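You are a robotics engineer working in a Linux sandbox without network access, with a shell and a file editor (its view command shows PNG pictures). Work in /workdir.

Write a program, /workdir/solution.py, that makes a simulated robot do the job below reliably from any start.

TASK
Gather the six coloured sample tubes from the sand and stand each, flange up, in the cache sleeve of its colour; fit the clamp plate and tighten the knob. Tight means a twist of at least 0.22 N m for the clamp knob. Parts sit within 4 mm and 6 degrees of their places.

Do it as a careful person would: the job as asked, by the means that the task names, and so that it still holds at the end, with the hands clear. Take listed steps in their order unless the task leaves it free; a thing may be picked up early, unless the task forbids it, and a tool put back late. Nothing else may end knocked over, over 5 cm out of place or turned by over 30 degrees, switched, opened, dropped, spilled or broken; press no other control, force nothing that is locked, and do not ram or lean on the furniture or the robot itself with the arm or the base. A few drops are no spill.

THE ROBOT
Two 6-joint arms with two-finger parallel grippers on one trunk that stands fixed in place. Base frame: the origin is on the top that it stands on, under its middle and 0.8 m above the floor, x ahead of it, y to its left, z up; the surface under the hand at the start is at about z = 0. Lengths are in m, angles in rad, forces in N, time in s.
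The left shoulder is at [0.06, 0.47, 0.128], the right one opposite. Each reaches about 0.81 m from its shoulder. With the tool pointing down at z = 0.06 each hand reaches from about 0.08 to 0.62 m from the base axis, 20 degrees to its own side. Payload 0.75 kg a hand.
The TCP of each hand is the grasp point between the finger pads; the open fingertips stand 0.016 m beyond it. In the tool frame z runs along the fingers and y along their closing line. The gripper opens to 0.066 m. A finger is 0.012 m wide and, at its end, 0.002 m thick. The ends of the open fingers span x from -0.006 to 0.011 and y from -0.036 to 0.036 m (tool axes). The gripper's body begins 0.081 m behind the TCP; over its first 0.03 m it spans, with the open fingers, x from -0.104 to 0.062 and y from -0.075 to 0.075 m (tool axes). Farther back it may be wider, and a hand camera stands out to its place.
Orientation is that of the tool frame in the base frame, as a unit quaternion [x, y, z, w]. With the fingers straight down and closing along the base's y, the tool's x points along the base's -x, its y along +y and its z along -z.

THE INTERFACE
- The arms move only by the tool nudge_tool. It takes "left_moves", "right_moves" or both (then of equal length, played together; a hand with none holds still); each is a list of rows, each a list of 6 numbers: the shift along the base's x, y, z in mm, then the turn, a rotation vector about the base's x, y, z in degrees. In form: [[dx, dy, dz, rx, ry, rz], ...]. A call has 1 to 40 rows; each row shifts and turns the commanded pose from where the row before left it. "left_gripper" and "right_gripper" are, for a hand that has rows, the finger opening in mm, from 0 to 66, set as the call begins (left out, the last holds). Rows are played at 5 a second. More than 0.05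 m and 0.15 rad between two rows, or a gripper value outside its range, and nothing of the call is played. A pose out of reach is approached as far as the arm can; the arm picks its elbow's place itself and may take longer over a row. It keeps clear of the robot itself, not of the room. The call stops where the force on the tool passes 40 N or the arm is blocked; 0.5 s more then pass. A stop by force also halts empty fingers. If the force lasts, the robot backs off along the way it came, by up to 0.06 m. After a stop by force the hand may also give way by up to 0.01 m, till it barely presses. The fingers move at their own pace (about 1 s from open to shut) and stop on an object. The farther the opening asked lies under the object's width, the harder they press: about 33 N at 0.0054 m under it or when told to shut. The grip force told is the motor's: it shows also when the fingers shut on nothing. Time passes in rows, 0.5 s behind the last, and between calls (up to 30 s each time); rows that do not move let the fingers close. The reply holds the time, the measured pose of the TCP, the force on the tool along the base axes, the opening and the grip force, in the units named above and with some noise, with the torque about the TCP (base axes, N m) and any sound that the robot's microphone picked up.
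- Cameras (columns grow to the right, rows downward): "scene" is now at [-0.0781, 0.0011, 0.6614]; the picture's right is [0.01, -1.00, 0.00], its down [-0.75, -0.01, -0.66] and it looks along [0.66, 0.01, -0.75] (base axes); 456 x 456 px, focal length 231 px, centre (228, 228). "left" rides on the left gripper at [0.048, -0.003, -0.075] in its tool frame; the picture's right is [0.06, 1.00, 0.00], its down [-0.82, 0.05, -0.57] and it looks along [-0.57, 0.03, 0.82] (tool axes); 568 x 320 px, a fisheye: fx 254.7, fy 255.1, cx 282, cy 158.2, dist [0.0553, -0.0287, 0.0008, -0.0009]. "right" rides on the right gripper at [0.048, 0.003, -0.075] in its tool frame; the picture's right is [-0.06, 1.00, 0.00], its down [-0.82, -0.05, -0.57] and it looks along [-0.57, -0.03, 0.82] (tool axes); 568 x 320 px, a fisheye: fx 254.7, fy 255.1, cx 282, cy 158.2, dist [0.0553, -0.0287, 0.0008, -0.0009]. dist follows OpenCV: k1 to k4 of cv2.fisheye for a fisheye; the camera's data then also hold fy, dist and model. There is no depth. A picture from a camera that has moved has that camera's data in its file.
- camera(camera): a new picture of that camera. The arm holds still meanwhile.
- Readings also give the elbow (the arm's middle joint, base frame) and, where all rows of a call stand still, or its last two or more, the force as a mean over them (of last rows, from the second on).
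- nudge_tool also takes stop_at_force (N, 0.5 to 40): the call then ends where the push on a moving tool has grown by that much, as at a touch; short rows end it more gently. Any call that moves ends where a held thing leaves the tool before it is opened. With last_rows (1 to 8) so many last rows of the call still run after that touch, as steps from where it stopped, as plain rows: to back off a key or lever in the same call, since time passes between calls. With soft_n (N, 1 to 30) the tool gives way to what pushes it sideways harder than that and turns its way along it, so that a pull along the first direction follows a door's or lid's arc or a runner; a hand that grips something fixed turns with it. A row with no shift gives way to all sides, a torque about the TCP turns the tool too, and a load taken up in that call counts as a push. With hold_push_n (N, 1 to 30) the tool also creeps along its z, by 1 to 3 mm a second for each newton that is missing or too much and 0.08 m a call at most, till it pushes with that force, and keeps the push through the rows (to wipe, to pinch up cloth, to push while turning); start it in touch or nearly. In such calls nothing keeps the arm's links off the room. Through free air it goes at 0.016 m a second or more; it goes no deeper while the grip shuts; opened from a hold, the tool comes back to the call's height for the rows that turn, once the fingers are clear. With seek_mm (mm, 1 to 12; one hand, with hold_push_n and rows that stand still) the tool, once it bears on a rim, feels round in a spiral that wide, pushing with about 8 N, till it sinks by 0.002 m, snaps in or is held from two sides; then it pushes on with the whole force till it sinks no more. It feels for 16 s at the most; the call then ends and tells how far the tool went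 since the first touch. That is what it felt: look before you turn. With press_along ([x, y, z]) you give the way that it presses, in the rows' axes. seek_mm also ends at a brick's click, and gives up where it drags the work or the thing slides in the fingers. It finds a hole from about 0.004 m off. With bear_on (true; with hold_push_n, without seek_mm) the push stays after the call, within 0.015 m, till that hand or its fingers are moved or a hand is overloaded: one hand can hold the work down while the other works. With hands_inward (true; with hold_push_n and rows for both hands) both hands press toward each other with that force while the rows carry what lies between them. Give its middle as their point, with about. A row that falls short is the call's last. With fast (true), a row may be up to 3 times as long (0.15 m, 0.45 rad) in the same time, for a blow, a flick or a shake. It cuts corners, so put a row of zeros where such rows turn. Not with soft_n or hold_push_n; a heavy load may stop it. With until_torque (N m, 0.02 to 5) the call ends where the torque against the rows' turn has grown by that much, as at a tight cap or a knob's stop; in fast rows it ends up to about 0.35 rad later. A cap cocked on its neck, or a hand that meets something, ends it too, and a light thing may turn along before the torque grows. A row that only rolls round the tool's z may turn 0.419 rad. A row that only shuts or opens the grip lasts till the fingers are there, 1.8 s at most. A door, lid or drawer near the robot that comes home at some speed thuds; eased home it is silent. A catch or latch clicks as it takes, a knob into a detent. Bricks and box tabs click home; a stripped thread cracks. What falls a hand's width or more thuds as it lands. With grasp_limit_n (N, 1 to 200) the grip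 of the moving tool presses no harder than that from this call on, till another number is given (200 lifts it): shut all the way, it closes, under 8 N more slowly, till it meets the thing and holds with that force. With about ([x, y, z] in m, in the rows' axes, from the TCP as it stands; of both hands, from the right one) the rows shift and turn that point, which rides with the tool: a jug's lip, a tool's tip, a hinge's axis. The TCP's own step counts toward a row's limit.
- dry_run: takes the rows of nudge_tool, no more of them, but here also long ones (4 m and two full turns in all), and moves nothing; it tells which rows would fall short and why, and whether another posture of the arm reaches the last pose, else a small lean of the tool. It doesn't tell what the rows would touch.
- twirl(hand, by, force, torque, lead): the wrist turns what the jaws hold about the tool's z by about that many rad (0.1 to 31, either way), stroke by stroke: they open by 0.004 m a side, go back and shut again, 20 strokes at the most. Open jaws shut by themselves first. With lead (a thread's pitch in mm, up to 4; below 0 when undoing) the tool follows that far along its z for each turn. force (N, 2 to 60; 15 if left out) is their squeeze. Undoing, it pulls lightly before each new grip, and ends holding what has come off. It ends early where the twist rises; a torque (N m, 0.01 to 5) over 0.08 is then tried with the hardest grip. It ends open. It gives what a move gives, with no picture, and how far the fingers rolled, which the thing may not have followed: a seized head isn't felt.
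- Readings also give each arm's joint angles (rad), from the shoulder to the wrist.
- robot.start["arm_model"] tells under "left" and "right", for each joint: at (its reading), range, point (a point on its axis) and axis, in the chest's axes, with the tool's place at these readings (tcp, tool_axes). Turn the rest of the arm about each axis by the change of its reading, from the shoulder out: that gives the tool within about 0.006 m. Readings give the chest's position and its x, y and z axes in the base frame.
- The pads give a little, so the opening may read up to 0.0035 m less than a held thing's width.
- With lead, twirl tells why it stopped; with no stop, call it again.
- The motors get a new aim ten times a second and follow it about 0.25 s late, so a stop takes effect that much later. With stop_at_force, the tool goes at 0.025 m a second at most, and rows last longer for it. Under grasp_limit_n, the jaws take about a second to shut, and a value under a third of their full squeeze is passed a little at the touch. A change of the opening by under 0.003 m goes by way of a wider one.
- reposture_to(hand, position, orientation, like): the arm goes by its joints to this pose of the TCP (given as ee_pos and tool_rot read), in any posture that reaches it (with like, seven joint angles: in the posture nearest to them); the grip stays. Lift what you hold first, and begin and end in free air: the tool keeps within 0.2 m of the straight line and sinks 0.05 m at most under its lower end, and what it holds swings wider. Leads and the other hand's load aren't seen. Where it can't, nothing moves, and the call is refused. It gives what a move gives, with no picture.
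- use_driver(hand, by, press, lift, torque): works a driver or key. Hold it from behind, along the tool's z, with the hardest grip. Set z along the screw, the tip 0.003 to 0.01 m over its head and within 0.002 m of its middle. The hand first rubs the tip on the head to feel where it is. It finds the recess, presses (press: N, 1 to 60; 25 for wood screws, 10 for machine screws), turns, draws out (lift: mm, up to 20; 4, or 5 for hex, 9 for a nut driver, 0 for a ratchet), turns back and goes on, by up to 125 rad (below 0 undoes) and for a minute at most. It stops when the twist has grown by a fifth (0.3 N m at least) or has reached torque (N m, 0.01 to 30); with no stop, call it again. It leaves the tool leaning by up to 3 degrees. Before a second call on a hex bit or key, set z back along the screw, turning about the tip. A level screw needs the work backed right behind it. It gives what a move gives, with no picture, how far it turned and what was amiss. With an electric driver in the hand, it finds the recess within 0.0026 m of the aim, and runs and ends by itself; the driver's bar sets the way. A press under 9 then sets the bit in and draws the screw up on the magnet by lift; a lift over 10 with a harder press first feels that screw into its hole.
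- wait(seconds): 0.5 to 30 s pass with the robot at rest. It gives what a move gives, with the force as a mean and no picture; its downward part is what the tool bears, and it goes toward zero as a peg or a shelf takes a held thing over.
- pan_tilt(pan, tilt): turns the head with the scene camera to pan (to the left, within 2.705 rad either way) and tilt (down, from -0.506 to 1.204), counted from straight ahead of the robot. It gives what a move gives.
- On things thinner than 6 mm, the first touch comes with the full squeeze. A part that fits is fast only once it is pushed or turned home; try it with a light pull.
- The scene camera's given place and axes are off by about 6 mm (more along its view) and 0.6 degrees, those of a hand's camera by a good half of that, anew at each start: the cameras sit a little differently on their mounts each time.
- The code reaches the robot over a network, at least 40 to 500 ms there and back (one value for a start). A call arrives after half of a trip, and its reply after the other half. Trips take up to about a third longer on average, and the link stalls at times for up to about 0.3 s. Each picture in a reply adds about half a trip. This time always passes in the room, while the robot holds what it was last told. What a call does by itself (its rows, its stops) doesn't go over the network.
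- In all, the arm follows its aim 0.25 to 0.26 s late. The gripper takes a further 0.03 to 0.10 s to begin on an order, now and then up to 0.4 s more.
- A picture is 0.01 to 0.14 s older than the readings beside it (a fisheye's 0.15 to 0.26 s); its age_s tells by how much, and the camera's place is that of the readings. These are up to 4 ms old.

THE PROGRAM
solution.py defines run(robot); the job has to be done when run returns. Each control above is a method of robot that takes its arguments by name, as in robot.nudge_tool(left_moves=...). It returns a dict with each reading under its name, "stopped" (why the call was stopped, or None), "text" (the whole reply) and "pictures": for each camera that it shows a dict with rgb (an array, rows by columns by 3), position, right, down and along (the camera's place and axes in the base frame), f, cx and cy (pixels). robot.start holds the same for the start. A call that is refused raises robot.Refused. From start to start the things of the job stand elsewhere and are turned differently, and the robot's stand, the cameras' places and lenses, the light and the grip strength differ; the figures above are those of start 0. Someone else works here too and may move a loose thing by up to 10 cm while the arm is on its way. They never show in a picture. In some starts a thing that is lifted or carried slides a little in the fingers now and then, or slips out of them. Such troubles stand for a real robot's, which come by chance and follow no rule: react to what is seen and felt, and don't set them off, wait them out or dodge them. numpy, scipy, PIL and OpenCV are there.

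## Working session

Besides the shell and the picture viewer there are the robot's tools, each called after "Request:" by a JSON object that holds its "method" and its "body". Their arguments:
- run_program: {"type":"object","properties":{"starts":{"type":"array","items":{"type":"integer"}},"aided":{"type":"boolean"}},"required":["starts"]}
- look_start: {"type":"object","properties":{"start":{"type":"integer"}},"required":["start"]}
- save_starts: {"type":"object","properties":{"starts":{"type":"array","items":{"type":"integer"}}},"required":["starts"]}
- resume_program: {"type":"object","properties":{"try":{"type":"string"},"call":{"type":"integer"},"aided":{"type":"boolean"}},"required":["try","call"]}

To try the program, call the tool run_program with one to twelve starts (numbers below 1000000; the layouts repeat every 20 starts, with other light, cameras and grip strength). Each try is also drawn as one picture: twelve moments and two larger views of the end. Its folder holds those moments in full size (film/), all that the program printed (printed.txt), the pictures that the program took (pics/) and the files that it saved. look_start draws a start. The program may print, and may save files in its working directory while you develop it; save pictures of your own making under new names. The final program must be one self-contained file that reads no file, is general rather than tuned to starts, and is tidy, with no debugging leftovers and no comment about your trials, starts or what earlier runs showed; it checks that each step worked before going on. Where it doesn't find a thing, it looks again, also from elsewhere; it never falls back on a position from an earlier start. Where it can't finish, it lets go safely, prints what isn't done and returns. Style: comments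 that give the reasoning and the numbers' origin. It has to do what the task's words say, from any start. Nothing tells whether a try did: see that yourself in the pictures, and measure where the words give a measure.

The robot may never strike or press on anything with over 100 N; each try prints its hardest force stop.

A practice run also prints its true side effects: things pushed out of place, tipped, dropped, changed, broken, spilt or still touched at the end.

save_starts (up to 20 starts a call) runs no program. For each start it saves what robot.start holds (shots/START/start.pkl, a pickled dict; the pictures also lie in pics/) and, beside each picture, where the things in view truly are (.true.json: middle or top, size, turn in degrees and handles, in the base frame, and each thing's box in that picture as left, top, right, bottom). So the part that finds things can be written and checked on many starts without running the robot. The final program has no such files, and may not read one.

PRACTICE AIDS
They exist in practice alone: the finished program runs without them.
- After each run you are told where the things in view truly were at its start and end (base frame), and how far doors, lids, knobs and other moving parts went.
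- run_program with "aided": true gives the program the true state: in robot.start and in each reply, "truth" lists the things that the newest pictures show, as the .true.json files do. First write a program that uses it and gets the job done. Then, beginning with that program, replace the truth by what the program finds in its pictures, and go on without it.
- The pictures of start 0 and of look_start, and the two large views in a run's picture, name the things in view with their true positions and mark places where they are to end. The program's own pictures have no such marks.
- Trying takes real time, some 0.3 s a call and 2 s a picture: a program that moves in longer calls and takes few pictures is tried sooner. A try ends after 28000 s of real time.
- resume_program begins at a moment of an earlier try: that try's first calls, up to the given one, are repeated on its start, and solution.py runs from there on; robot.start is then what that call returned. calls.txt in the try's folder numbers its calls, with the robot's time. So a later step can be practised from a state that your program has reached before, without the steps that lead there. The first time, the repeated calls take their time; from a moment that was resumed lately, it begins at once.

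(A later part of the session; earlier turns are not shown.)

```bash
cd /workdir && cat src/f_sight.py src/g_hands.py
```

```text
# ---------------------------------------------------------------- looking

GOOD = 0.52  # share of an outline that finds its edge; a shape in the wrong place or way round gets under half
FAIR = 0.35  # the same for a thing that is known to be about there, and may lie in the hand's shadow
# Standard deviations of the calibration's unknowns, after the task's figures: the joints' zero errors
# (the roll has most of the 2 to 6 degrees), the camera's mount (3 mm, 0.35 degrees), the cache's pose.
ARM_SPREAD = np.r_[np.array([1, 1, 1, 1.5, 1.5, 6]) * DEG, [3 * MM] * 3, [0.35 * DEG] * 3]
CACHE_SPREAD = np.array([0.03, 0.03, 0.5 * MM, 0.1 * DEG, 0.1 * DEG, 0.1])
# Where plate and knob are stowed on the cache's foot.
STOWED = {"plate": shift(0, 0.1675, 0.044), "knob": shift(-0.082, 0.087, 0.030)}


def landmarks(name, T):
    """Points of a thing that a camera should see."""
    if name in COLOURS:
        return apply(T, np.outer(np.linspace(0, TUBE_LENGTH, 9), UP))
    radius, top = (0.07, 4 * MM) if name == "plate" else (0.02, KNOB_HEIGHT)
    return apply(T, [radius * heading(a) + top * UP for a in np.arange(8) * 45 * DEG])


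class Sight(Cell):
    def __init__(self, robot):
        super().__init__(robot)
        self.head = told_pose(self.link.reply["pictures"]["scene"])
        self.last_seen = {}  # where the things that are lost were last
        self.sightings = []  # per picture of the cache: arm, its readings, the camera in the cache's frame, weight

    def pieces(self, arm, q):
        """What may stand in the view of an arm's camera: its own fingers and the other gripper."""
        other = self.other(arm)
        return gripper(tool_at(arm.hand, q), OPEN)[:2] + gripper(other.tool, other.width)

    def picture(self, arm):
        data = self.link.call("camera", camera=arm.hand)["pictures"][arm.hand]
        other = self.other(arm)
        return Picture(data, arm.tool @ arm.mount, gripper(arm.tool, arm.width)[:2] + gripper(other.tool, other.width))

    def overview(self):
        """The head camera's picture, with the empty hands out of the way."""
        for arm in self.arms:
            if not arm.load:
                self.park(arm)
        data = self.link.call("camera", camera="scene")["pictures"]["scene"]
        return Picture(data, self.head, [p for arm in self.arms for p in gripper(arm.tool, arm.width)])

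    def vantages(self, arm, points, balls, clear, ranges, pitches, rolls=(0,), bodies=()):
        """Postures that aim the camera at the points: (share of them seen, angles, camera pose)."""
        middle, found = points.mean(0), []
        bearing = math.atan2(*(middle - shoulder(arm.hand))[1::-1])
        # The fingers leave free the picture's middle and, more widely, the part beyond their tips.
        for far, pitch, swing, roll, rise in itertools.product(ranges, pitches, range(-60, 61, 15), rolls, (0, 20)):
            T = aimed(bearing + swing * DEG, pitch * DEG) @ spin(roll * DEG)
            camera = T @ arm.mount
            T[:3, 3] = middle - apply(camera, far * np.array([0, -math.sin(rise * DEG), math.cos(rise * DEG)]))
            q = solve(arm.hand, T, -0.05)
            if q is not None and self.room(arm.hand, q, OPEN, balls) > clear:
                view = View(arm.lens, T @ arm.mount, self.pieces(arm, q))
                found.append((view.sees(points, bodies).mean(), q, view.camera))
        return found

    def calibrate(self):
        """Find the cache, and the arms' errors from six different looks at it with each hand."""
        picture = self.overview()
        guess = spot_cache(picture)
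        if guess is None:
            raise Trouble("the cache is not in view")
        self.cache = fit_thing(picture, CACHE, guess, [0.01, 0.01, 1e-5, 1e-5, 1e-5, 0.1], reaches=(4, 3, 2)).bodies[0][1]
        for arm in self.arms:
            points = apply(self.cache, [at + z * UP for at in SLEEVES.values() for z in (0.04, 0.14, 0.14)] + [0.22 * UP])
            # Until they are found, keep off all that may lie on the sand, and 45 mm off the cache.
            options = [q for seen, q, _ in self.vantages(arm, points, self.obstacles(), 0.045, (0.22, 0.3), (35, 55, 75, 95),
                                                         (-50, 0, 50))
                       if seen > 0.85 and self.room(arm.hand, q, OPEN, np.zeros((0, 4))) > 0.079
                       and tool_at(arm.hand, q)[2, 3] > 0.15]
            taken = []
            while len(taken) < 6:
                if not options:
                    raise Trouble(f"the {arm.hand} camera does not find the cache")
                apart = [min(np.linalg.norm(q - p) for p in taken or [arm.q]) for q in options]
                q = options.pop(np.argmax(apart) if taken else np.argmin(apart))
                self.travel(arm, q, OPEN)
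                if self.sight_cache(arm, self.picture(arm), first=not taken):
                    taken.append(q)
            self.park(arm)
        self.head = fit_camera(picture, self.head, [(CACHE, self.cache)], (6 * MM, 0.6 * DEG), (6, 4, 3, 2)).camera

    def sight_cache(self, arm, picture, first=False):
        """Add a picture of the cache to the calibration; returns whether the cache was found in it."""
        bodies, camera, fits = self.bodies(), picture.camera, []
        for roll in (0, -7, 7) if first else (0,):
            picture.look_from(camera @ inverse(arm.mount) @ spin(roll * DEG) @ arm.mount)
            swing_onto(picture, bodies[:1])
            fits.append(fit_camera(picture, picture.camera, bodies, (0.015, 4 * DEG)))
        fit = max(fits, key=lambda f: f.share[0])
        fit = fit_camera(picture, fit.camera, bodies, (0.015, 4 * DEG), (4, 3))
        if fit.share[0] < GOOD or fit.found[0] < 100:
            return False
        # Constant errors describe an arm to about 0.5 mm and 0.1 degrees only.
        weight = np.linalg.cholesky(np.linalg.inv(fit.covariance + np.diag(np.repeat([0.5 * MM, 0.1 * DEG], 3) ** 2))).T
        self.sightings.append((arm, arm.q - arm.zero, inverse(self.cache) @ fit.camera, weight))
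        level = shift(*self.cache[:2, 3]) @ spin(math.atan2(self.cache[1, 0], self.cache[0, 0]))
        spread = np.r_[ARM_SPREAD, ARM_SPREAD, CACHE_SPREAD]

        def errors(x):
            own = dict(zip(self.arms, (x * spread)[:24].reshape(2, 12)))
            cache, rows = level @ small((x * spread)[24:]), [x]
            for a, angles, seen, w in self.sightings:
                off = inverse(cache @ seen) @ tool_at(a.hand, angles + own[a][:6]) @ a.told_mount @ small(own[a][6:])
                rows.append(w @ np.r_[off[:3, 3], rotvec(off[:3, :3])])
            return np.concatenate(rows)

        x = least_squares(errors, np.zeros(30), loss="soft_l1", f_scale=2.5).x * spread
        for a, own in zip(self.arms, x[:24].reshape(2, 12)):
            a.zero, a.mount = own[:6], a.told_mount @ small(own[6:])
        self.cache = level @ small(x[24:])
        return True

    def guesses(self, picture, name, count):
        """Rough poses at which a picture may show a loose thing."""
        others = self.bodies(name)
        if name in COLOURS:
            return spot_tube(Plan(picture, 18 * MM, others), name, count)
        paint, radius, top = ("gold", 0.075, 4 * MM) if name == "plate" else ("dark", 0.02, 15 * MM)
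        return [self.cache @ STOWED[name]] + [shift(at[0], at[1], z) for z in (0, FLOOR) for at in
                                              spot_disc(Plan(picture, z + top, others), paint, radius, count)]

    def confirm(self, picture, name, guesses, least=GOOD):
        """Fit a loose thing from each guess; the best fit becomes its pose if it is a good one."""
        others, shape, fits = self.bodies(name), SHAPES[name], []
        for guess in guesses:
            if picture.sees(landmarks(name, guess), others).mean() > 0.4:
                fits.append(fit_thing(picture, shape, guess, [0.01, 0.01, 1 * MM, 0.01, 0.01, 0.08 if name in COLOURS else 1e-5],
                                      others, (8, 5, 3, 3)))
        fit = max(fits, key=lambda f: f.share[0], default=None)
        if fit is None or fit.share[0] < least or fit.found[0] < 30:
            return False
        T = fit.bodies[0][1]
        self.things[name] = frame(T[:3, 2], -UP if lean(T) > 0.5 else heading(0), T[:3, 3])
        return True

    def look_at(self, points, without=None):
        """A picture of points near the sand from the free hand that sees them best, or None."""
        options = []
        for arm in self.arms:
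            if not arm.load:
                balls = np.vstack([self.obstacles(), self.balls_of(self.other(arm))]) if self.other(arm).load else self.obstacles()
                for seen, q, camera in self.vantages(arm, points, balls, 0.035, (0.24, 0.3, 0.38), (70, 90, 110), (-60, 0, 60),
                                                     self.bodies(without)):
                    way = points.mean(0) - camera[:3, 3]
                    if tool_at(arm.hand, q)[2, 3] > 0.11:
                        score = 2 * seen - 2 * np.linalg.norm(way) - 0.5 * unit(way)[2] - 0.15 * np.linalg.norm((q - arm.q) * LEVER)
                        options.append((score, arm, q))
        if not options:
            return None
        _, arm, q = max(options, key=lambda o: o[0])
        self.travel(arm, q, OPEN)
        return self.picture(arm)

    def hints(self, name, overview):
        """Places to look for a thing at: where it was last, where the head camera suggests, then all over."""
        if name in self.last_seen:
            yield self.last_seen.pop(name)
        hints = self.guesses(overview or self.overview(), name, 3)[::2 if name in COLOURS else 1]
        yield from sorted(hints, key=lambda T: np.linalg.norm(T[:2, 3] - self.cache[:2, 3]) > 0.5)[:3]
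        yield from (lying(x, y, 0) for y in (0.15, -0.15, 0.3, -0.3, 0) for x in (0.3, 0.5))

    def locate(self, name, overview=None):
        """Find a loose thing in a close picture."""
        for T in self.hints(name, overview):
            picture = self.look_at(landmarks(name, T), name)
            if picture and self.confirm(picture, name, self.guesses(picture, name, 2)):
                return
        raise Trouble(f"the {name} was not found")

    def lose(self, name, T):
        """Forget a thing's pose; it is to be looked for near T."""
        self.things.pop(name, None)
        self.last_seen[name] = T


# ---------------------------------------------------------------- taking, watching and letting go

BACK, LIFT = 60 * MM, 60 * MM  # the straight stretches before and after a grasp
WIDTHS = {**{c: 27 * MM for c in COLOURS}, "plate": 30 * MM, "knob": 40 * MM}  # across the part that is gripped


def in_jaws(grip):
    """The pose of a round thing in the tool frame, its x axis toward the fingertips."""
    return frame(grip[:3, 2], UP, grip[:3, 3])


class Hands(Sight):
    def merit(self, arm, poses, opening, balls):
        """1 and a little more for tool poses with 12 mm of room and 0.15 rad of range to spare, 0 for none."""
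        angles = [solve(arm.hand, T) for T in poses]
        if any(q is None for q in angles):
            return 0.0
        # Fingertips come within 9 mm of the sand by design, so the sand counts as lying deeper.
        room = min(self.room(arm.hand, q, opening, balls, sand=-10 * MM) for q in angles) / (12 * MM)
        spare = min(leeway(q) for q in angles) / 0.15
        return max(0.0, min(room, spare, 1) * (1 + 0.05 * min(room, 2) + 0.05 * min(spare, 3)))

    def grasp_merit(self, arm, name, T, balls):
        """Merit of a grasp at the tool pose T, and the opening to go there with."""
        poses = [T, T @ shift(z=-BACK), shift(z=LIFT) @ T]
        return max((share * self.merit(arm, poses, WIDTHS[name] + more, balls), WIDTHS[name] + more)
                   for more, share in ((18 * MM, 1), (12 * MM, 0.8)))

    def around(self, name):
        """Obstacles to a grasp. The fingertips pass close over the cache's foot by design where a thing rests on it."""
        return self.obstacles([name, "foot"] if self.things[name][2, 3] > FLOOR - 5 * MM else [name])

    def holds(self, arm, name):
        # The pads give by up to 3.5 mm, and a tube that slides off its collar is 20 mm thick.
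        return -0.011 < arm.width - WIDTHS[name] < 0.004

    def aim_at(self, arm, name, hold):
        """Look again at a thing, which may have been moved: tool pose and opening for the grasp."""
        picture, before = self.picture(arm), self.things[name]
        if not self.confirm(picture, name, [before] + self.guesses(picture, name, 1), FAIR):
            self.lose(name, before)
            raise Trouble(f"the {name} is no longer where it was")
        if np.linalg.norm(landmarks(name, self.things[name]) - landmarks(name, before), axis=1).max() > 15 * MM:
            self.lose(name, self.things[name])
            raise Trouble(f"the {name} has been moved")
        T = self.things[name] @ hold
        merit, opening = self.grasp_merit(arm, name, T, self.around(name))
        if not merit:
            raise Trouble(f"no room to grasp the {name}")
        return T, opening

    def take(self, arm, name, hold):
        """Pick a thing up with the tool at the pose hold in its frame."""
        start = solve(arm.hand, self.things[name] @ hold @ shift(z=-BACK), 0.1)
        self.travel(arm, start, OPEN)
        try:
            for back in (0.035, 0):
                T, opening = self.aim_at(arm, name, hold)
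                if arm.glide(T @ shift(z=-back), 0.3, opening=opening) or arm.settle(T @ shift(z=-back), 2 * MM, tries=2) > 6 * MM:
                    raise Trouble(f"the hand was held up on its way to the {name}")
            arm.jaws(0)
            if not self.holds(arm, name):
                arm.jaws(opening)
                self.lose(name, self.things[name])
                raise Trouble(f"the jaws missed the {name}")
        except Trouble:
            arm.glide(tool_at(arm.hand, start), free=False)
            raise
        # Closing, the jaws bring the thing's axis into their middle plane.
        grip = inverse(arm.tool) @ self.things.pop(name)
        grip[1, 2:] = 0
        arm.load, arm.grip = name, in_jaws(grip)
        arm.glide(shift(z=LIFT) @ T, 0.35)
        self.watch(arm, arm)

    def check_load(self, arm):
        if not self.holds(arm, arm.load):
            raise Trouble(f"the {arm.load} slipped out of the fingers")

    def station(self, arm, points, postures):
        """Bring the other hand's camera to watch points, clear of the postures that arm is going to take."""
        watcher, options = self.other(arm), []
        balls = np.vstack([self.obstacles()] + [self.balls_of(arm, q) + (0, 0, 0, 0.015) for q in (arm.q, *postures)])
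        for seen, q, camera in self.vantages(watcher, points, balls, 0.025, (0.19, 0.24, 0.3), (25, 40, 55, 70), (0,)):
            way = points.mean(0) - camera[:3, 3]
            # A thing can slide only across the jaws' closing line, which shows best when looking along that line.
            score = 3 * seen + 0.7 * abs(unit(way) @ arm.tool[:3, 1]) - 3 * np.linalg.norm(way)
            options.append((score - 0.2 * np.linalg.norm((q - watcher.q) * LEVER), q, camera))
        if not options:
            raise Trouble("no place to watch from")
        options = sorted(options, key=lambda o: -o[0])[:25]
        bodies = self.bodies(arm.load)
        best = max(options, key=lambda o: o[0] + 2 * View(watcher.lens, o[2], []).sees(points, bodies, 0.025).mean())
        self.travel(watcher, best[1], OPEN)

    def watch(self, arm, watcher):
        """Measure with watcher's camera how arm's load sits in the jaws, against the cache where that shows too."""
        self.check_load(arm)
        picture = self.picture(watcher)
        camera, tool, shape = picture.camera, arm.tool, SHAPES[arm.load]
        cache, *rest = self.bodies(arm.load)
        # The calibrated arms are good to 1.5 mm and 0.3 degrees; in the jaws' plane the load is freer.
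        count, doubt = (1, 0.01) if watcher is arm else (2, 1)
        spread = np.r_[[doubt * 1.5 * MM] * 3, [doubt * 0.3 * DEG] * 3, 8 * MM, 1.5 * MM, 8 * MM, 0.7 * DEG, 6 * DEG, 0.7 * DEG]

        # It may have slid along its axis or swung about the pads, too far for the fit to find from the old grip.
        slid = best_covering(picture, shape, [tool @ pose(turn((0, swing * DEG, 0))) @ arm.grip @ shift(z=slide * MM)
                                              for swing in (0, -4, 4, -9, 9, -15, 15, -22, 22, -30, 30, -40, 40, -55, 55, -75, 75)
                                              for slide in (0, -7, 7, -15, 15, -25, 25)])
        fit = max((Fit(picture, lambda x: (camera @ small(x[:6]), [(shape, tool @ small(x[6:]) @ grip), cache, *rest]), spread, count)
                   for grip in (arm.grip, inverse(tool) @ slid)), key=lambda f: f.found[0])
        seen = fit.share[0] > FAIR and fit.found[0] > 30
        if seen:
            arm.grip = in_jaws(inverse(tool) @ fit.bodies[0][1])
        return seen

    def release(self, arm, T):
        """Let go of the load, which then rests at T, and draw the hand off by the roomiest way."""
        name, arm.load = arm.load, None
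        self.things[name] = T
        tool, balls, options = arm.tool, self.obstacles(), []
        back = -tool[:3, 2]
        for opening, way in itertools.product((OPEN, arm.width + 0.028, arm.width + 0.02), (back, back * (1, 1, 0), UP)):
            path = line(arm.hand, tool, shift(*BACK * unit(way)) @ tool) if np.linalg.norm(way) > 0.3 else None
            if path:
                opening = min(opening, OPEN)
                rooms = [min(self.room(arm.hand, q, opening, balls, sand=-0.01), 0.02) for q in path]
                options.append((min(rooms) + 0.5 * np.mean(rooms) + 0.5 * rooms[-1], opening, path))
        if not options:
            raise Trouble(f"the hand cannot draw off from the {name}")
        _, opening, path = max(options, key=lambda o: o[0])
        arm.jaws(opening)
        arm.follow(path, 0.4)
```

```bash
cd /workdir && cat src/h_tubes.py src/i_clamp.py src/k_job.py
```

```text
# ---------------------------------------------------------------- the tubes

def tube_hold(tilt, side):
    """Tool pose in a lying tube's frame, leaning toward the flange by tilt, with the camera on either side.

    The pads span both collars, 148 mm from the tip. The fingertips stay 9 mm over the sand, where they
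    pass over the crumbs, which are up to 8 mm high.
    """
    T = frame(heading(0, tilt), side * heading(0, tilt + 90 * DEG), 148 * MM * UP) @ shift(x=-2.5 * MM)
    lowest = apply(lying(0, 0, 0) @ T, [(-6 * MM, 0, 16 * MM), (11 * MM, 0, 16 * MM)])[:, 2].min()
    return T @ shift(z=(lowest - 9 * MM) / math.cos(tilt))


# The more the tool leans, the less of the pads is on the tube, so the less that hold is worth.
TUBE_HOLDS = [tube_hold(tilt * DEG, side) for tilt in (0, 12, 24, 36) for side in (1, -1)]
WORTH = np.repeat([1, 1, 0.9, 0.75], 2)
RELAY = 0.45  # laying a tube down to grasp it anew is worth as much as a cramped grasp
HOVER = MOUTH + 25 * MM
YAWS = np.arange(-180, 180, 10) * DEG


class Tubes(Hands):
    def __init__(self, robot):
        super().__init__(robot)
        self.ways = {}
        self.beds = []  # middles and yaws of the places where the tubes lay at first
        self.sand = None  # the sand is known to reach this far toward the robot

    def seat(self, colour, z=FLOOR, yaw=0.0):
        return self.cache @ shift(*SLEEVES[colour][:2], z) @ spin(yaw)

    def stroke(self, colour, yaw, hold):
        """Tool poses on the way down into a sleeve."""
        return [self.seat(colour, z, yaw) @ hold for z in (FLOOR, (FLOOR + HOVER) / 2, HOVER)]

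    def list_ways(self):
        """All ways to stand each tube in, with their merit beside the bare cache and beside each other tube."""
        bare = self.obstacles(COLOURS)
        for colour in COLOURS:
            self.ways[colour] = []
            for arm, k, yaw in itertools.product(self.arms, range(len(TUBE_HOLDS)), YAWS):
                poses = self.stroke(colour, yaw, TUBE_HOLDS[k])
                merit = WORTH[k] * self.merit(arm, poses, 46 * MM, bare)
                if merit:
                    beside = {c: self.merit(arm, poses[:2], 46 * MM, moved(self.seat(c), TUBE_BALLS[-32:]))
                              for c in COLOURS if c != colour}
                    self.ways[colour].append((arm, k, yaw, merit, beside))

    def open_ways(self, colour, done):
        """Merit and yaw of the best way into a sleeve for each arm and hold, with the tubes done standing."""
        best = {}
        for arm, k, yaw, merit, beside in self.ways[colour]:
            best[arm, k] = max(best.get((arm, k), (0, 0)), (min([merit] + [beside[c] for c in done]), yaw))
        return {key: way for key, way in best.items() if way[0]}

    def best_grasp(self, colour, T, ways, balls):
        """Merit, arm and hold of the best grasp on a tube lying at T among those that ways rates."""
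        return max(((min(self.grasp_merit(arm, colour, T @ TUBE_HOLDS[k], balls)[0], way[0]) + 0.01 * way[0], arm, k)
                    for (arm, k), way in ways.items()), key=lambda o: o[0], default=(0, None, None))

    def next_tube(self):
        """The first tube of the best order: a standing tube may bar a sleeve, and a lying one a grasp."""
        loose = frozenset(COLOURS) - self.done
        fixed = self.obstacles(loose)

        @functools.cache
        def grasp(colour, arm, k, other, lies):
            balls = fixed if other == colour else moved(self.things[other] if lies else self.seat(other), TUBE_BALLS)
            return self.grasp_merit(arm, colour, self.things[colour] @ TUBE_HOLDS[k], balls)[0]

        @functools.cache
        def order(left):
            options = []
            for colour in sorted(left):
                ways = self.open_ways(colour, set(COLOURS) - left)
                merit = max((min(way, max(RELAY * way, min(grasp(colour, *key, c, c in left) for c in loose)))
                             for key, (way, _) in ways.items()), default=0)
                options.append((math.log(merit + 1e-3) + order(left - {colour})[0], colour))
            return max(options, default=(0, None))

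        return order(loose)[1]

    def lay_spot(self, colour, holds):
        """Where on the free sand to lay a tube so that it can be taken to its sleeve: (spot, arm, hold).

        holds lists the (merit, arm, tool pose in the tube's frame) with which it may be laid down.
        """
        balls, ways, options = self.obstacles([colour]), self.open_ways(colour, self.done), []
        ways = {key: way for key, way in ways.items() if way[0] > 0.7 * max(w[0] for w in ways.values())}
        # Where a tube has lain there are no crumbs, which are hard to see, so those places are worth twice as much.
        spots = [(2, lying(x, y, yaw + flip)) for x, y, yaw in self.beds for flip in (0, math.pi)]
        spots += [(1, lying(*at)) for at in itertools.product(self.sand + np.arange(0.02, 0.2, 0.04),
                                                              np.arange(-0.3, 0.31, 0.05), YAWS[::3])]
        for worth, spot in spots:
            tube = moved(spot, TUBE_BALLS)
            free = gap(tube, balls) if (tube[:, 0] - tube[:, 3]).min() > self.sand else 0
            if free > 0.02:
                onward = self.best_grasp(colour, spot, ways, balls)[0]
                for merit, arm, hold in holds if onward > RELAY else ():
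                    merit = min(merit, onward, self.grasp_merit(arm, colour, spot @ hold, balls)[0])
                    options.append((worth * merit * (1 + 3 * min(free, 0.06)), spot, arm, hold))
        best = max(options, key=lambda o: o[0], default=(0,))
        if not best[0]:
            raise Trouble(f"no place to lay the {colour} tube down")
        return best[1:]

    def lay(self, arm, spot):
        """Lay the load down at spot; a look has to find it there."""
        name = arm.load
        self.travel(arm, solve(arm.hand, shift(z=LIFT) @ spot @ inverse(arm.grip), 0.1))
        self.watch(arm, arm)
        T = spot @ inverse(arm.grip)
        arm.glide(shift(z=0.02) @ T)
        arm.settle(shift(z=0.02) @ T, 2 * MM, tries=2)
        self.check_load(arm)
        arm.glide(shift(z=-1 * MM) @ T, 0.15, free=False)
        self.release(arm, spot)
        if not self.confirm(self.picture(arm), name, [spot], FAIR):
            self.lose(name, spot)

    def place_tube(self, colour):
        """One attempt to bring a tube from the sand into its sleeve, or to where that can be done from."""
        balls, T = self.obstacles([colour]), self.things[colour]
        ways = self.open_ways(colour, self.done)
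        merit, arm, k = self.best_grasp(colour, T, ways, balls)
        if merit > RELAY * max((way[0] for way in ways.values()), default=1):
            self.take(arm, colour, TUBE_HOLDS[k])
            self.stand(arm, colour)
        else:
            holds = [(worth * self.grasp_merit(arm, colour, T @ hold, balls)[0], arm, hold)
                     for arm in self.arms for hold, worth in zip(TUBE_HOLDS, WORTH)]
            spot, arm, hold = self.lay_spot(colour, [h for h in holds if h[0]])
            self.take(arm, colour, hold)
            self.lay(arm, spot)

    def stand(self, arm, colour):
        """Bring the tube in the jaws over its sleeve from the roomiest side, and lower it under the other hand's camera."""
        watcher, balls = self.other(arm), self.obstacles()
        points = apply(self.seat(colour, MOUTH), np.outer(np.linspace(-0.03, 0.17, 9), UP))

        def merit(yaw):
            return self.merit(arm, self.stroke(colour, yaw, inverse(arm.grip)), 46 * MM, balls)

        for _ in range(4):
            yaw = max(np.arange(-180, 180, 5) * DEG, key=merit)
            if merit(yaw) < 0.15:
                raise Trouble(f"the {colour} tube sits too badly in the jaws")
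            postures = [solve(arm.hand, T) for T in self.stroke(colour, yaw, inverse(arm.grip))]
            self.travel(arm, postures[-1], later=postures)
            self.station(arm, points, postures)
            if self.watch(arm, watcher) and merit(yaw) > 0.15 and self.enter(arm, colour, yaw):
                break
        else:
            raise Trouble(f"the {colour} tube does not go into its sleeve")
        arm.glide(self.seat(colour, FLOOR - 1 * MM, yaw) @ inverse(arm.grip), 0.3, free=False)
        self.release(arm, self.seat(colour))
        if not self.stands(colour, self.picture(watcher)):
            self.lose(colour, self.seat(colour))
            raise Trouble(f"the {colour} tube is not seen standing in its sleeve")
        self.done.add(colour)

    def enter(self, arm, colour, yaw):
        """Lower the tip 25 mm into the sleeve, whose bore leaves 1.5 mm all round; returns whether it is seen there."""
        above, inside = (self.seat(colour, MOUTH + z, yaw) @ inverse(arm.grip) for z in (8 * MM, -25 * MM))
        arm.glide(above, 0.3)
        arm.settle(above, 1.5 * MM, apply(arm.grip, [(0, 0, 0), (0.02, 0, 0.08), (0, 0.02, 0.08)]))
        self.check_load(arm)
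        arm.glide(inside, 0.15, free=False)
        self.watch(arm, self.other(arm))
        tip = (inverse(self.seat(colour, MOUTH)) @ arm.tool @ arm.grip)[:3, 3]
        if tip[2] < -12 * MM and np.hypot(*tip[:2]) < 8 * MM:
            return True
        arm.glide(shift(z=HOVER - MOUTH - tip[2]) @ arm.tool, 0.3, free=False)
        return False

    def stands(self, colour, picture):
        """Whether a picture shows a tube in its sleeve, within the task's 4 mm of the floor."""
        camera, (cache, *rest) = picture.camera, self.bodies(colour)
        fit = Fit(picture, lambda x: (camera @ small(x[:6]), [cache, (TUBES[colour], self.seat(colour) @ small(x[6:])), *rest]),
                  np.r_[[1.5 * MM] * 3, [0.3 * DEG] * 3, 1 * MM, 1 * MM, 8 * MM, DEG, DEG, 1e-5], 2)
        return fit.share[1] > FAIR and fit.found[1] > 20 and abs(fit.x[8]) < 4 * MM


# ---------------------------------------------------------------- the plate and the knob

def side_hold(pitch, low):
    """Tool pose on an upright round thing, pointing along its x axis, with the fingers' lowest corner at low."""
    T = aimed(0, pitch)
    pad, corner = apply(T, [(2.5 * MM, 0, 9 * MM), (11 * MM, 0, 16 * MM)])
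    return shift(-pad[0], 0, low - corner[2]) @ T


# The arms cannot point straight down over the post, so both parts are held from the side.
PITCHES = np.arange(35, 61, 5) * DEG
LOWEST = {"plate": 6.5 * MM, "knob": 6 * MM}  # the fingertips stay 3 to 4 mm over the disc, or over what the knob rests on
SEATS = {"plate": FLOOR + TUBE_LENGTH, "knob": FLOOR + TUBE_LENGTH + PLATE_HEIGHT}
RESTS = {"plate": SEATS["plate"], "knob": 252 * MM}  # the knob slips on as far as to where its thread takes
OVER_STUD = STUD_TOP + 25 * MM


class Clamp(Tubes):
    def on_post(self, z, yaw=0.0):
        return self.cache @ shift(z=z) @ spin(yaw)

    def post_merit(self, arm, name, yaw, hold):
        poses = [self.on_post(z, yaw) @ hold for z in (SEATS[name], OVER_STUD)]
        return self.merit(arm, poses, WIDTHS[name] + 18 * MM, np.zeros((0, 4)))

    def fetch(self, name):
        """Pick the plate or the knob up with the hand and hold that serve best both here and at the post."""
        balls, options = self.around(name), []
        for arm, pitch in itertools.product(self.arms, PITCHES):
            hold = side_hold(pitch, LOWEST[name])
            there = sorted(self.post_merit(arm, name, yaw, hold) for yaw in YAWS)
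            merit, yaw = max((self.grasp_merit(arm, name, self.things[name] @ spin(yaw) @ hold, balls)[0], yaw) for yaw in YAWS)
            options.append((merit * sum(there[-3 if name == "plate" else 0:]), arm, spin(yaw) @ hold))
        merit, arm, hold = max(options, key=lambda o: o[0])
        if not merit:
            raise Trouble(f"no hand can take the {name} to the post")
        self.take(arm, name, hold)
        return arm

    def height(self, arm):
        """How high the load's underside is over the cache's origin."""
        return (inverse(self.cache) @ arm.tool @ arm.grip)[2, 3]

    def sight_post(self, arm):
        """With the plate on: measure the post and the knob, held over the stud or sitting on it, in one picture."""
        picture, held = self.picture(arm), arm.load == "knob"
        camera, plate = picture.camera, self.things["plate"]
        knob = arm.tool @ arm.grip if held else self.things["knob"]

        def place(x):
            post = shift(*x[:3])
            return camera @ pose(turn(x[3:6])), [(KNOB, (knob if held else post @ knob) @ small(x[6:])),
                                                 (PLATE, post @ plate), (CACHE, post @ self.cache)]

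        spread = np.r_[4 * MM, 4 * MM, 1 * MM, [0.3 * DEG] * 3, [4 * MM if held else 0.5 * MM] * 2, 4 * MM, 2 * DEG, 2 * DEG, 1e-5]
        fit = Fit(picture, place, spread, 3, (14, 8, 4, 3))
        if min(fit.share[:2]) < FAIR:
            return False
        self.move_cache(shift(*fit.x[:2]) @ self.cache)
        knob = shift(z=-fit.x[2]) @ fit.bodies[0][1]
        if held:
            arm.grip = in_jaws(inverse(arm.tool) @ knob)
        else:
            self.things["knob"] = self.on_post((inverse(self.cache) @ knob)[2, 3])
        return True

    def thread_on(self, arm, yaw):
        """Lower the load's hole onto the stud, whose rounded tip finds it from about 1 mm off.

        Sliding about on the tip would drag the light cache along, so after a miss the hand lifts and
        dips again, at spots that fill a growing circle evenly, as a sunflower's seeds do.
        """
        def tool(z, aside=(0, 0, 0)):
            return shift(*aside) @ self.on_post(STUD_TOP + z, yaw) @ inverse(arm.grip)

        self.travel(arm, solve(arm.hand, tool(OVER_STUD - STUD_TOP), 0.1))
        self.watch(arm, arm)
        for k in range(30):
            aside = 0.8 * MM * math.sqrt(max(k - 2, 0)) * heading(k * 137.5 * DEG)
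            arm.glide(tool(5 * MM, aside), 0.3)
            self.check_load(arm)
            if arm.load == "knob":
                self.sight_post(arm)
            arm.settle(tool(5 * MM, aside), 0.8 * MM, apply(arm.grip, [(0, 0, 0), (0.01, 0, 0), (0, 0.01, 0)]), 3)
            arm.glide(tool(-10 * MM, aside), 0.15, free=False)
            if self.height(arm) < STUD_TOP - 4 * MM:
                return
        arm.glide(tool(OVER_STUD - STUD_TOP), 0.3)
        raise Trouble(f"the {arm.load} does not go onto the stud")

    def fit(self, name):
        """Put the plate or the knob on the post and let it down as far as it goes."""
        arm = self.fetch(name)
        yaw = max(YAWS, key=lambda yaw: self.post_merit(arm, name, yaw, inverse(arm.grip)))
        self.thread_on(arm, yaw)
        arm.glide(self.on_post(RESTS[name] - 2 * MM, yaw) @ inverse(arm.grip), 0.2, free=False)
        self.release(arm, self.on_post(RESTS[name]))
        self.done.add(name)

    def sweeps(self):
        """Arm, hold and the azimuths, clockwise, of the widest stroke round the knob."""
        options = []
        for arm, pitch in itertools.product(self.arms, PITCHES):
            hold, yaws = side_hold(pitch, LOWEST["knob"]), np.arange(180, -180, -5) * DEG
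            for fine, run in itertools.groupby(yaws, lambda yaw: self.post_merit(arm, "knob", yaw, hold) > 0.7):
                if fine:
                    options.append((arm, hold, list(run)))
        return max(options, key=lambda o: len(o[2]))

    def tighten(self):
        arm, hold, yaws = self.sweeps()

        def knob():
            return (inverse(self.cache) @ self.things["knob"])[2, 3]

        def arc(hold, yaws, press=0.0):
            return [solve(arm.hand, self.on_post(knob() - press * min(1, k / 3, (len(yaws) - 1 - k) / 3), yaw) @ hold, 0.15)
                    for k, yaw in enumerate(yaws)]

        self.travel(arm, solve(arm.hand, shift(z=0.035) @ self.on_post(knob(), yaws[0]) @ hold, 0.1), OPEN)
        arm.glide(self.on_post(knob(), yaws[0]) @ hold, 0.3)
        for _ in range(50):
            if not self.sight_post(arm):
                raise Trouble("the knob is not seen on the stud")
            arm.settle(self.on_post(knob(), yaws[0]) @ hold, 2 * MM, tries=2)
            if knob() < SEATS["knob"] + 0.9 * MM:
                return arm, hold, yaws
            arm.jaws(0)
            if not self.holds(arm, "knob"):
                raise Trouble("the jaws missed the knob")
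            arm.follow(arc(inverse(self.on_post(knob(), yaws[0])) @ arm.tool, yaws, 4 * MM), 0.7, free=False, until_torque=0.3)
            arm.jaws(OPEN - 0.008)
            arm.sync()
            here = math.atan2(*(inverse(self.cache) @ arm.tool)[1::-1, 2])
            arm.follow(arc(hold, [yaw for yaw in yaws[::-1] if yaw > here] or yaws[:1]))


# ---------------------------------------------------------------- the whole job

class Job(Clamp):
    def survey(self):
        self.calibrate()
        overview = self.overview()
        for name in SHAPES:
            self.locate(name, overview)
        self.beds = [(*apply(T, TUBE_LENGTH / 2 * UP)[:2], math.atan2(T[1, 2], T[0, 2])) for T in map(self.things.get, COLOURS)]
        self.sand = min(landmarks(c, self.things[c])[:, 0].min() for c in COLOURS) - 0.03
        self.list_ways()

    def recover(self):
        """Get the hands empty and know again where everything is."""
        for arm in self.arms:
            name = arm.load
            if name and self.holds(arm, name):
                self.watch(arm, arm)
                self.lay(arm, self.lay_spot(name, [(1, arm, inverse(arm.grip))])[0])
            elif name:
                T = arm.tool @ arm.grip
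                self.lose(name, shift(z=-T[2, 3]) @ T)
                arm.load = None
        for name in SHAPES:
            if name not in self.things:
                self.locate(name)

    def work(self):
        troubles = 0
        while len(self.done) < len(COLOURS):
            try:
                self.recover()
                self.place_tube(self.next_tube())
            except Trouble as trouble:
                print("trouble:", trouble)
                troubles += 1
                if troubles > 12:
                    raise
```

```bash
cd /workdir && cat dev/debug.py dev/x2.py dev/x6.py dev/x7.py dev/fake.py dev/t2.py dev/t4.py dev/m2.py dev/s.sh dev/v1.py dev/dbg.py; ls runs | tail -30; nproc; free -g
```

```text
# ======== DEV ONLY
import pickle, time as _time, os
np.set_printoptions(precision=4, suppress=True, linewidth=200)
LOG = []; EVENTS = []; NCALL = [0]; JOB = [None]
def P(*a):
    j = JOB[0]
    with open('dbg.txt', 'a') as f: print(f"[{NCALL[0]} {j.link.reply['clock'] if j else 0:.0f}s cpu{_time.process_time():.0f}]", *a, file=f)
def mm(v): return np.round(np.asarray(v) * 1000, 1)
TRUTH = {}
_call = Link.call
def call(self, name, **k):
    NCALL[0] += 1
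    r = _call(self, name, **k)
    for t in r.get('truth') or []: TRUTH[t['name']] = t
    LOG.append((name, k, {a: b for a, b in r.items() if a != 'pictures'}))
    if r.get('stopped'): P('STOPPED', name, r['stopped'], r['text'][:300])
    if 'sound' in r.get('text', '').lower() or 'short' in r.get('text', '').lower(): P('TEXT', [l for l in r['text'].split('\n') if 'sound' in l.lower() or 'short' in l.lower()])
    if name == 'camera': LASTPIC[0] = (NCALL[0], r['pictures'][k['camera']])
    return r
LASTPIC = [None]
Link.call = call
_follow = Arm.follow
def follow(self, path, *a, **k):
    q0 = self.q
    r = _follow(self, path, *a, **k)
    T = tool_at(self.hand, path[-1])
    P(' follow', self.hand, 'to', mm(T[:3, 3]).round(), 'd', ((path[-1] - q0) * 1000).round().astype(int), 'e', ((self.q - path[-1]) * 1000).round().astype(int), 'mm', mm(self.tool[:3, 3] - T[:3, 3]), 'w', mm(self.width), 'F', self.reading('ft_force'), 'M', self.reading('torque'), 'sag', (self.sag*1000).round().astype(int))
    return r
Arm.follow = follow
def state(job):
    return dict(cache=job.cache, things=dict(job.things), head=job.head, extra={k: v for k, v in job.__dict__.items() if k in ('done', 'sand', 'beds', 'last_seen')},
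                sightings=[(job.arms.index(s[0]),) + tuple(s[1:]) for s in job.sightings],
                arms=[{k: v for k, v in a.__dict__.items() if k not in ('link', 'lens')} for a in job.arms])
def restore(job, s):
    job.cache, job.things, job.head = s['cache'], dict(s['things']), s['head']; job.__dict__.update(s['extra'])
    job.sightings = [(job.arms[x[0]],) + tuple(x[1:]) for x in s['sightings']]
    for a, d in zip(job.arms, s['arms']): a.__dict__.update(d)
def checkpoint(job, tag=''):
    pickle.dump(state(job), open(f'state_{NCALL[0]}.pkl', 'wb')); P('checkpoint', NCALL[0], tag)
def _wrap_pic(fn):
    def w(self, *a):
        p = fn(self, *a); n, data = LASTPIC[0]
        pickle.dump(dict(data=data, camera=p.camera, state=state(self), reply={k: v for k, v in self.link.reply.items() if k != 'pictures'}, truth=dict(TRUTH), arm=a[0].hand if a else None), open(f'pic_{n}.pkl', 'wb'))
        p.n = n
        return p
    return w
Sight.picture = _wrap_pic(Sight.picture); Sight.overview = _wrap_pic(Sight.overview)
def truth_err(name, T):
    t = TRUTH.get(name + ' sample tube') or TRUTH.get('clamp ' + name)
    if not t: return ''
    return f"truth off {mm(apply(T, (t['size'][2] / 2) * UP) - t['centre'])} tilt {t['tilt']} yaw {t['yaw']}"
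_sc = Sight.sight_cache
def sight_cache(self, arm, picture, **k):
    r = _sc(self, arm, picture, **k)
    P('sight_cache', arm.hand, r, 'zero', np.degrees(arm.zero).round(2), 'mount', mm((inverse(arm.told_mount) @ arm.mount)[:3, 3]), 'cache', mm(self.cache[:3, 3]), np.degrees(rotvec(self.cache[:3, :3])).round(2))
    if r:
        a, ang, seen, w = self.sightings[-1]; off = inverse(self.cache @ seen) @ arm.tool @ arm.mount
        P('   resid', mm(off[:3, 3]), np.degrees(rotvec(off[:3, :3])).round(2), 'whit', (w @ np.r_[off[:3, 3], rotvec(off[:3, :3])]).round(1))
    return r
Sight.sight_cache = sight_cache
_fit = Fit.__init__
FITS = []
def fit_init(self, *a, **k):
    _fit(self, *a, **k); FITS.append((np.round(self.share, 2).tolist(), np.round(self.found).tolist()))
Fit.__init__ = fit_init
_cf = Sight.confirm
def confirm(self, picture, name, *a):
    FITS.clear(); r = _cf(self, picture, name, *a)
    P('confirm', name, r, FITS, (mm(self.things[name][:3, 3]), truth_err(name, self.things[name])) if r else '')
    return r
Sight.confirm = confirm
def save_log(): pickle.dump(LOG, open('log.pkl', 'wb'))
import glob as _glob, traceback
def resumed(robot, cls, run, n, start):
    class R:
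        def __getattr__(s, k): return getattr(robot, k)
    r = R(); r.start = pickle.load(open(f'/workdir/shots/{start}/start.pkl', 'rb'))
    j = JOB[0] = cls(r); d = _glob.glob(f'/workdir/runs/{run}*')[0]
    if os.path.exists(f'{d}/state_{n}.pkl'): restore(j, pickle.load(open(f'{d}/state_{n}.pkl', 'rb')))
    else: restore(j, pickle.load(open(f'{d}/pic_{n}.pkl', 'rb'))['state'])
    NCALL[0] = n
    j.link.reply = robot.start
    if 'left_joint angles' not in robot.start: j.link.reply = pickle.load(open(f'{d}/pic_{n}.pkl', 'rb'))['reply']
    return j
_watch = Hands.watch
def watch(self, arm, *a, **k):
    FITS.clear(); g0 = arm.grip; T0 = arm.tool @ g0
    try: return _watch(self, arm, *a, **k)
    finally:
        if arm.load:
            d = arm.grip @ inverse(g0); T = arm.tool @ arm.grip
            P('watch', a[0].hand, arm.load, FITS, 'grip change', mm(d[:3, 3]), np.degrees(rotvec(d[:3, :3])).round(1), 'origin in cache', mm((inverse(self.cache) @ T)[:3, 3]), 'lean', round(lean(T) / DEG, 1), truth_err(arm.load, T))
Hands.watch = watch
def _trace(cls, name):
    fn = getattr(cls, name)
    def w(self, *a, **k):
        P('>>', name, [getattr(x, 'hand', x) for x in a if isinstance(x, (str, Arm, float, int))])
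        return fn(self, *a, **k)
    setattr(cls, name, w)
for _n in ('take', 'release', 'station'): _trace(Hands, _n)
for _n in ('stand', 'lay', 'place_tube'): _trace(Tubes, _n)
_jaws = Arm.jaws
def jaws(self, o):
    _jaws(self, o); P(' jaws', self.hand, mm(o), '->', mm(self.width), self.reading('grip_force'))
Arm.jaws = jaws

_stands = Tubes.stands
def stands(self, c, picture):
    FITS.clear(); r = _stands(self, c, picture); P('stands', c, r, FITS, truth_err(c, self.seat(c))); return r
Tubes.stands = stands
_rec = Job.recover
def recover(self):
    checkpoint(self, f'done {sorted(self.done)}'); return _rec(self)
Job.recover = recover
_Tinit = Trouble.__init__
def _ti(self, *a): _Tinit(self, *a); P('TROUBLE', *a)
Trouble.__init__ = _ti
def tr(name='knob'):
    t = TRUTH.get('clamp ' + name)
    return f"{name} {mm(t['centre'])} tilt {t['tilt']} yaw {t['yaw']}" if t else ''
_sp = Clamp.sight_post
def sight_post(self, arm):
    FITS.clear(); r = _sp(self, arm)
    K = arm.tool @ arm.grip if arm.load else self.things['knob']
    P('sight_post', r, FITS, 'cache', mm(self.cache[:2, 3]), 'knob', mm((inverse(self.cache) @ K)[:3, 3]), tr(), tr('plate')); return r
Clamp.sight_post = sight_post
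_h = Clamp.height
def height(self, arm):
    P('height', arm.load, mm((inverse(self.cache) @ arm.tool @ arm.grip)[:3, 3]), tr(arm.load)); return _h(self, arm)
Clamp.height = height
for _n in ('fit', 'tighten', 'thread_on'): _trace(Clamp, _n)
def run(robot):
    j = JOB[0] = Job(robot)
    try:
        j.survey(); j.work(); checkpoint(j, 'end')
    finally: save_log()
def run(robot):
    j = resumed(robot, Job, '013_start3', 236, 3)
    try:
        j.fit('plate'); checkpoint(j, 'plate'); j.fit('knob'); checkpoint(j, 'knob'); j.tighten(); checkpoint(j, 'near')
    finally: save_log()
def run(robot):
    j = resumed(robot, Job, '020_start3', 448, 3)
    try:
        arm, hold, yaws = j.sweeps(); z = .245
        def az(T): return math.degrees(math.atan2(T[1, 2], T[0, 2]))
        for k in range(3):
            arm.settle(j.on_post(z, yaws[0]) @ hold, .0015, tries=3)
            arm.jaws(0)
            h = inverse(j.on_post(z, yaws[0])) @ arm.tool
            arm.follow([solve(arm.hand, j.on_post(z - .012, yaws[0]) @ h, .15)], .25, free=False)
            for y in yaws[1::1]:
                arm.follow([solve(arm.hand, j.on_post(z - .012, y) @ h, .15)], .25, free=False)
                M = arm.reading('torque')
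                j.link.call('wait', seconds=.5)
                P('K', k, round(y / DEG), 'hand', round(az(arm.tool), 1), 'z', mm(arm.tool[2, 3]), 'lag', round(az(arm.tool) - az(arm.aim), 2) if arm.aim is not None else None, 'Mz', M[2], 'M', arm.reading('torque'), 'F', arm.reading('ft_force'), 'w', mm(arm.width), tr(), 'plate', TRUTH['clamp plate']['yaw'])
                if abs((TRUTH['clamp plate']['yaw'] + 179 + 180) % 360 - 180) > 20: return
            arm.follow([solve(arm.hand, j.on_post(z, y) @ h, .15)], .25, free=False)
            arm.jaws(.058)
            arm.follow([solve(arm.hand, j.on_post(z, y) @ hold, .15) for y in yaws[::-1]])
            j.sight_post(arm); checkpoint(j)
    finally: save_log()
exec(open('/workdir/dev/dbg.py').read())
class FR:
    Refused=ValueError
    def __init__(s,k): s.start=pickle.load(open(f'/workdir/shots/{k}/start.pkl','rb'))
def world(k,cls):
    j=cls(FR(k));tr={t['name']:t for t in json.load(open(f'/workdir/shots/{k}/pics/000_scene.true.json'))['things']}
    p=tr['clamp plate']['centre'];j.cache=shift(p[0],p[1]-.1675)
    for n in STOWED: j.things[n]=j.cache@STOWED[n]
    for c in COLOURS:
        m,yaw=truth_tube(tr[c+' sample tube']);j.things[c]=lying(m[0],m[1],yaw)
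    j.sand=min(landmarks(c,j.things[c])[:,0].min() for c in COLOURS)-.03
    j.beds=[(*apply(T, TUBE_LENGTH / 2 * UP)[:2], math.atan2(T[1, 2], T[0, 2])) for T in map(j.things.get, COLOURS)]
    return j
exec(open('fake.py').read())
print(len(TUBE_BALLS),TUBE_BALLS[-32][2])
for k in (0,1,2):
    j=world(k,Tubes);t0=time.time();j.list_ways();print('layout',k,{c:len(w) for c,w in j.ways.items()},time.time()-t0)
    while len(j.done)<6:
        t0=time.time();c=j.next_tube();ways=j.open_ways(c,j.done);balls=j.obstacles([c])
        m,arm,kk=j.best_grasp(c,j.things[c],ways,balls)
        print(' ',c,round(m,2),arm.hand,kk,np.round(np.array(ways[arm,kk])*[1,57.3],2),round(max(w[0] for w in ways.values()),2),round(time.time()-t0,1))
        if m<.45*max(w[0] for w in ways.values()):
            holds=[(j.grasp_merit(a,c,j.things[c]@h,balls)[0],a,h) for a in j.arms for h in TUBE_HOLDS]
            spot,a,h=j.lay_spot(c,[h for h in holds if h[0]]);j.things[c]=spot
            print('    relay',a.hand,apply(spot,.0975*UP),spot[:3,2],round(time.time()-t0,1));continue
        j.done.add(c);j.things[c]=j.seat(c)
exec(open('fake.py').read())
for k in (0,1,2):
    j=world(k,Job)
    for c in COLOURS: j.things[c]=j.seat(c)
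    def take(arm,name,hold):
        T=j.things[name]@hold
        print(k,name,arm.hand,'az',round(math.atan2(T[1,2],T[0,2])/DEG),'pitch',round(-math.asin(T[2,2])/DEG),j.grasp_merit(arm,name,T,j.around(name)),[(round(y/DEG),round(float(j.post_merit(arm,name,y,spin(-math.atan2(T[1,2],T[0,2]))@hold)),2)) for y in YAWS if j.post_merit(arm,name,y,spin(-math.atan2(T[1,2],T[0,2]))@hold)])
    j.take=take
    j.fetch('plate');j.things['plate']=j.on_post(.225);j.fetch('knob')
from mont import *
import re
fs=sorted(glob.glob(f'/workdir/runs/{sys.argv[1]}_*/pic_*.pkl'),key=lambda f:int(re.findall(r'pic_(\d+)',f)[0]))
num=lambda f:int(re.findall(r'pic_(\d+)',f)[0])
if len(sys.argv)>3: fs=[f for f in fs if num(f) in set(map(int,sys.argv[3].split(',')))] if ',' in sys.argv[3] else [f for f in fs if int(sys.argv[3].split('-')[0])<=num(f)<=int(sys.argv[3].split('-')[1])]
D=[pickle.load(open(f,'rb')) for f in fs]
sc=float(sys.argv[2]) if len(sys.argv)>2 else 1
mont([d['data']['rgb'][::-1,::-1] if d['arm'] else d['data']['rgb'][100:420] for d in D],'/workdir/v/a.png',cols=max(1,int(3.01/sc)),sc=sc,labels=[(num(f),d['arm']) for f,d in zip(fs,D)])
sed 's/grip change/gc/; s/origin in cache/o/; s/truth off/t/; s/ cpu[0-9]*//; s/  */ /g; s/ d \[[^]]*\] e \[[^]]*\]//; s/ sag .*//' /workdir/runs/$1*/dbg.txt | cut -c1-${2:-200}
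exec(open('fake.py').read())
def loadpic(run,n,cls=None):
    d=pickle.load(open(f'/workdir/runs/{run}/pic_{n}.pkl','rb'));k=int(run.split('start')[1])
    j=(cls or Job)(FR(k if k<20 else 0));s=d['state']
    j.cache,j.things,j.head=s['cache'],dict(s['things']),s['head'];j.__dict__.update(s['extra'])
    for a,x in zip(j.arms,s['arms']): a.__dict__.update(x)
    j.link.reply=d['reply']
    if d['arm']:
        arm=[a for a in j.arms if a.hand==d['arm']][0];o=j.other(arm)
        p=Picture(d['data'],d['camera'],gripper(arm.tool,arm.width)[:2]+gripper(o.tool,o.width))
    else: arm=None;p=Picture(d['data'],d['camera'],[x for a in j.arms for x in gripper(a.tool,a.width)])
    return j,arm,p,d
import sys,pickle,glob,json,time
sys.path.insert(0,'/workdir/dev')
from mont import *
for _f in sorted(glob.glob('/workdir/src/[a-y]_*.py')): exec(compile(open(_f).read(),_f,'exec'))
np.set_printoptions(precision=4,suppress=True,linewidth=200)
def overlay(pic,bodies,sc=3,count=None,flip=True,crop=True):
    im=cv2.resize((pic.rgb*255).astype(np.uint8),None,fx=sc,fy=sc,interpolation=cv2.INTER_CUBIC);U=[]
    for i in range(count or len(bodies)):
        E=Edges(pic,bodies,i,3);w=E.match(np.zeros(len(E.uv)),.8)[1]/E.weight;U.append(E.uv)
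        for u,ww in zip(E.uv,w): cv2.circle(im,tuple(np.round((u+.5)*sc-.5).astype(int).tolist()),1,(0,255,255) if ww>.5 else (255,0,255),-1)
    U=np.vstack(U)
    if crop and len(U):
        a=np.maximum((U.min(0)-20)*sc,0).astype(int);b=((U.max(0)+20)*sc).astype(int);im=im[a[1]:b[1],a[0]:b[0]]
    return im[::-1,::-1] if flip and pic.lens.bend is not None else im
def truth_tube(t):
    a=math.radians(t['yaw']-90);b=math.radians(t['tilt'])
    return np.array(t['centre']),a
002_start1
003_start6
004_start6
005_start6
006_start6
007_start6
008_start6
009_start6
010_start6
011_start6
012_start7
012_start8
013_start10
013_start11
013_start3
013_start4
014_start3
015_start3
016_start3
017_start3
018_start3
019_start3
020_start3
021_start3
2
               total        used        free      shared  buff/cache   available
Mem:               3           0           3           0           0           3
Swap:              0           0           0
```

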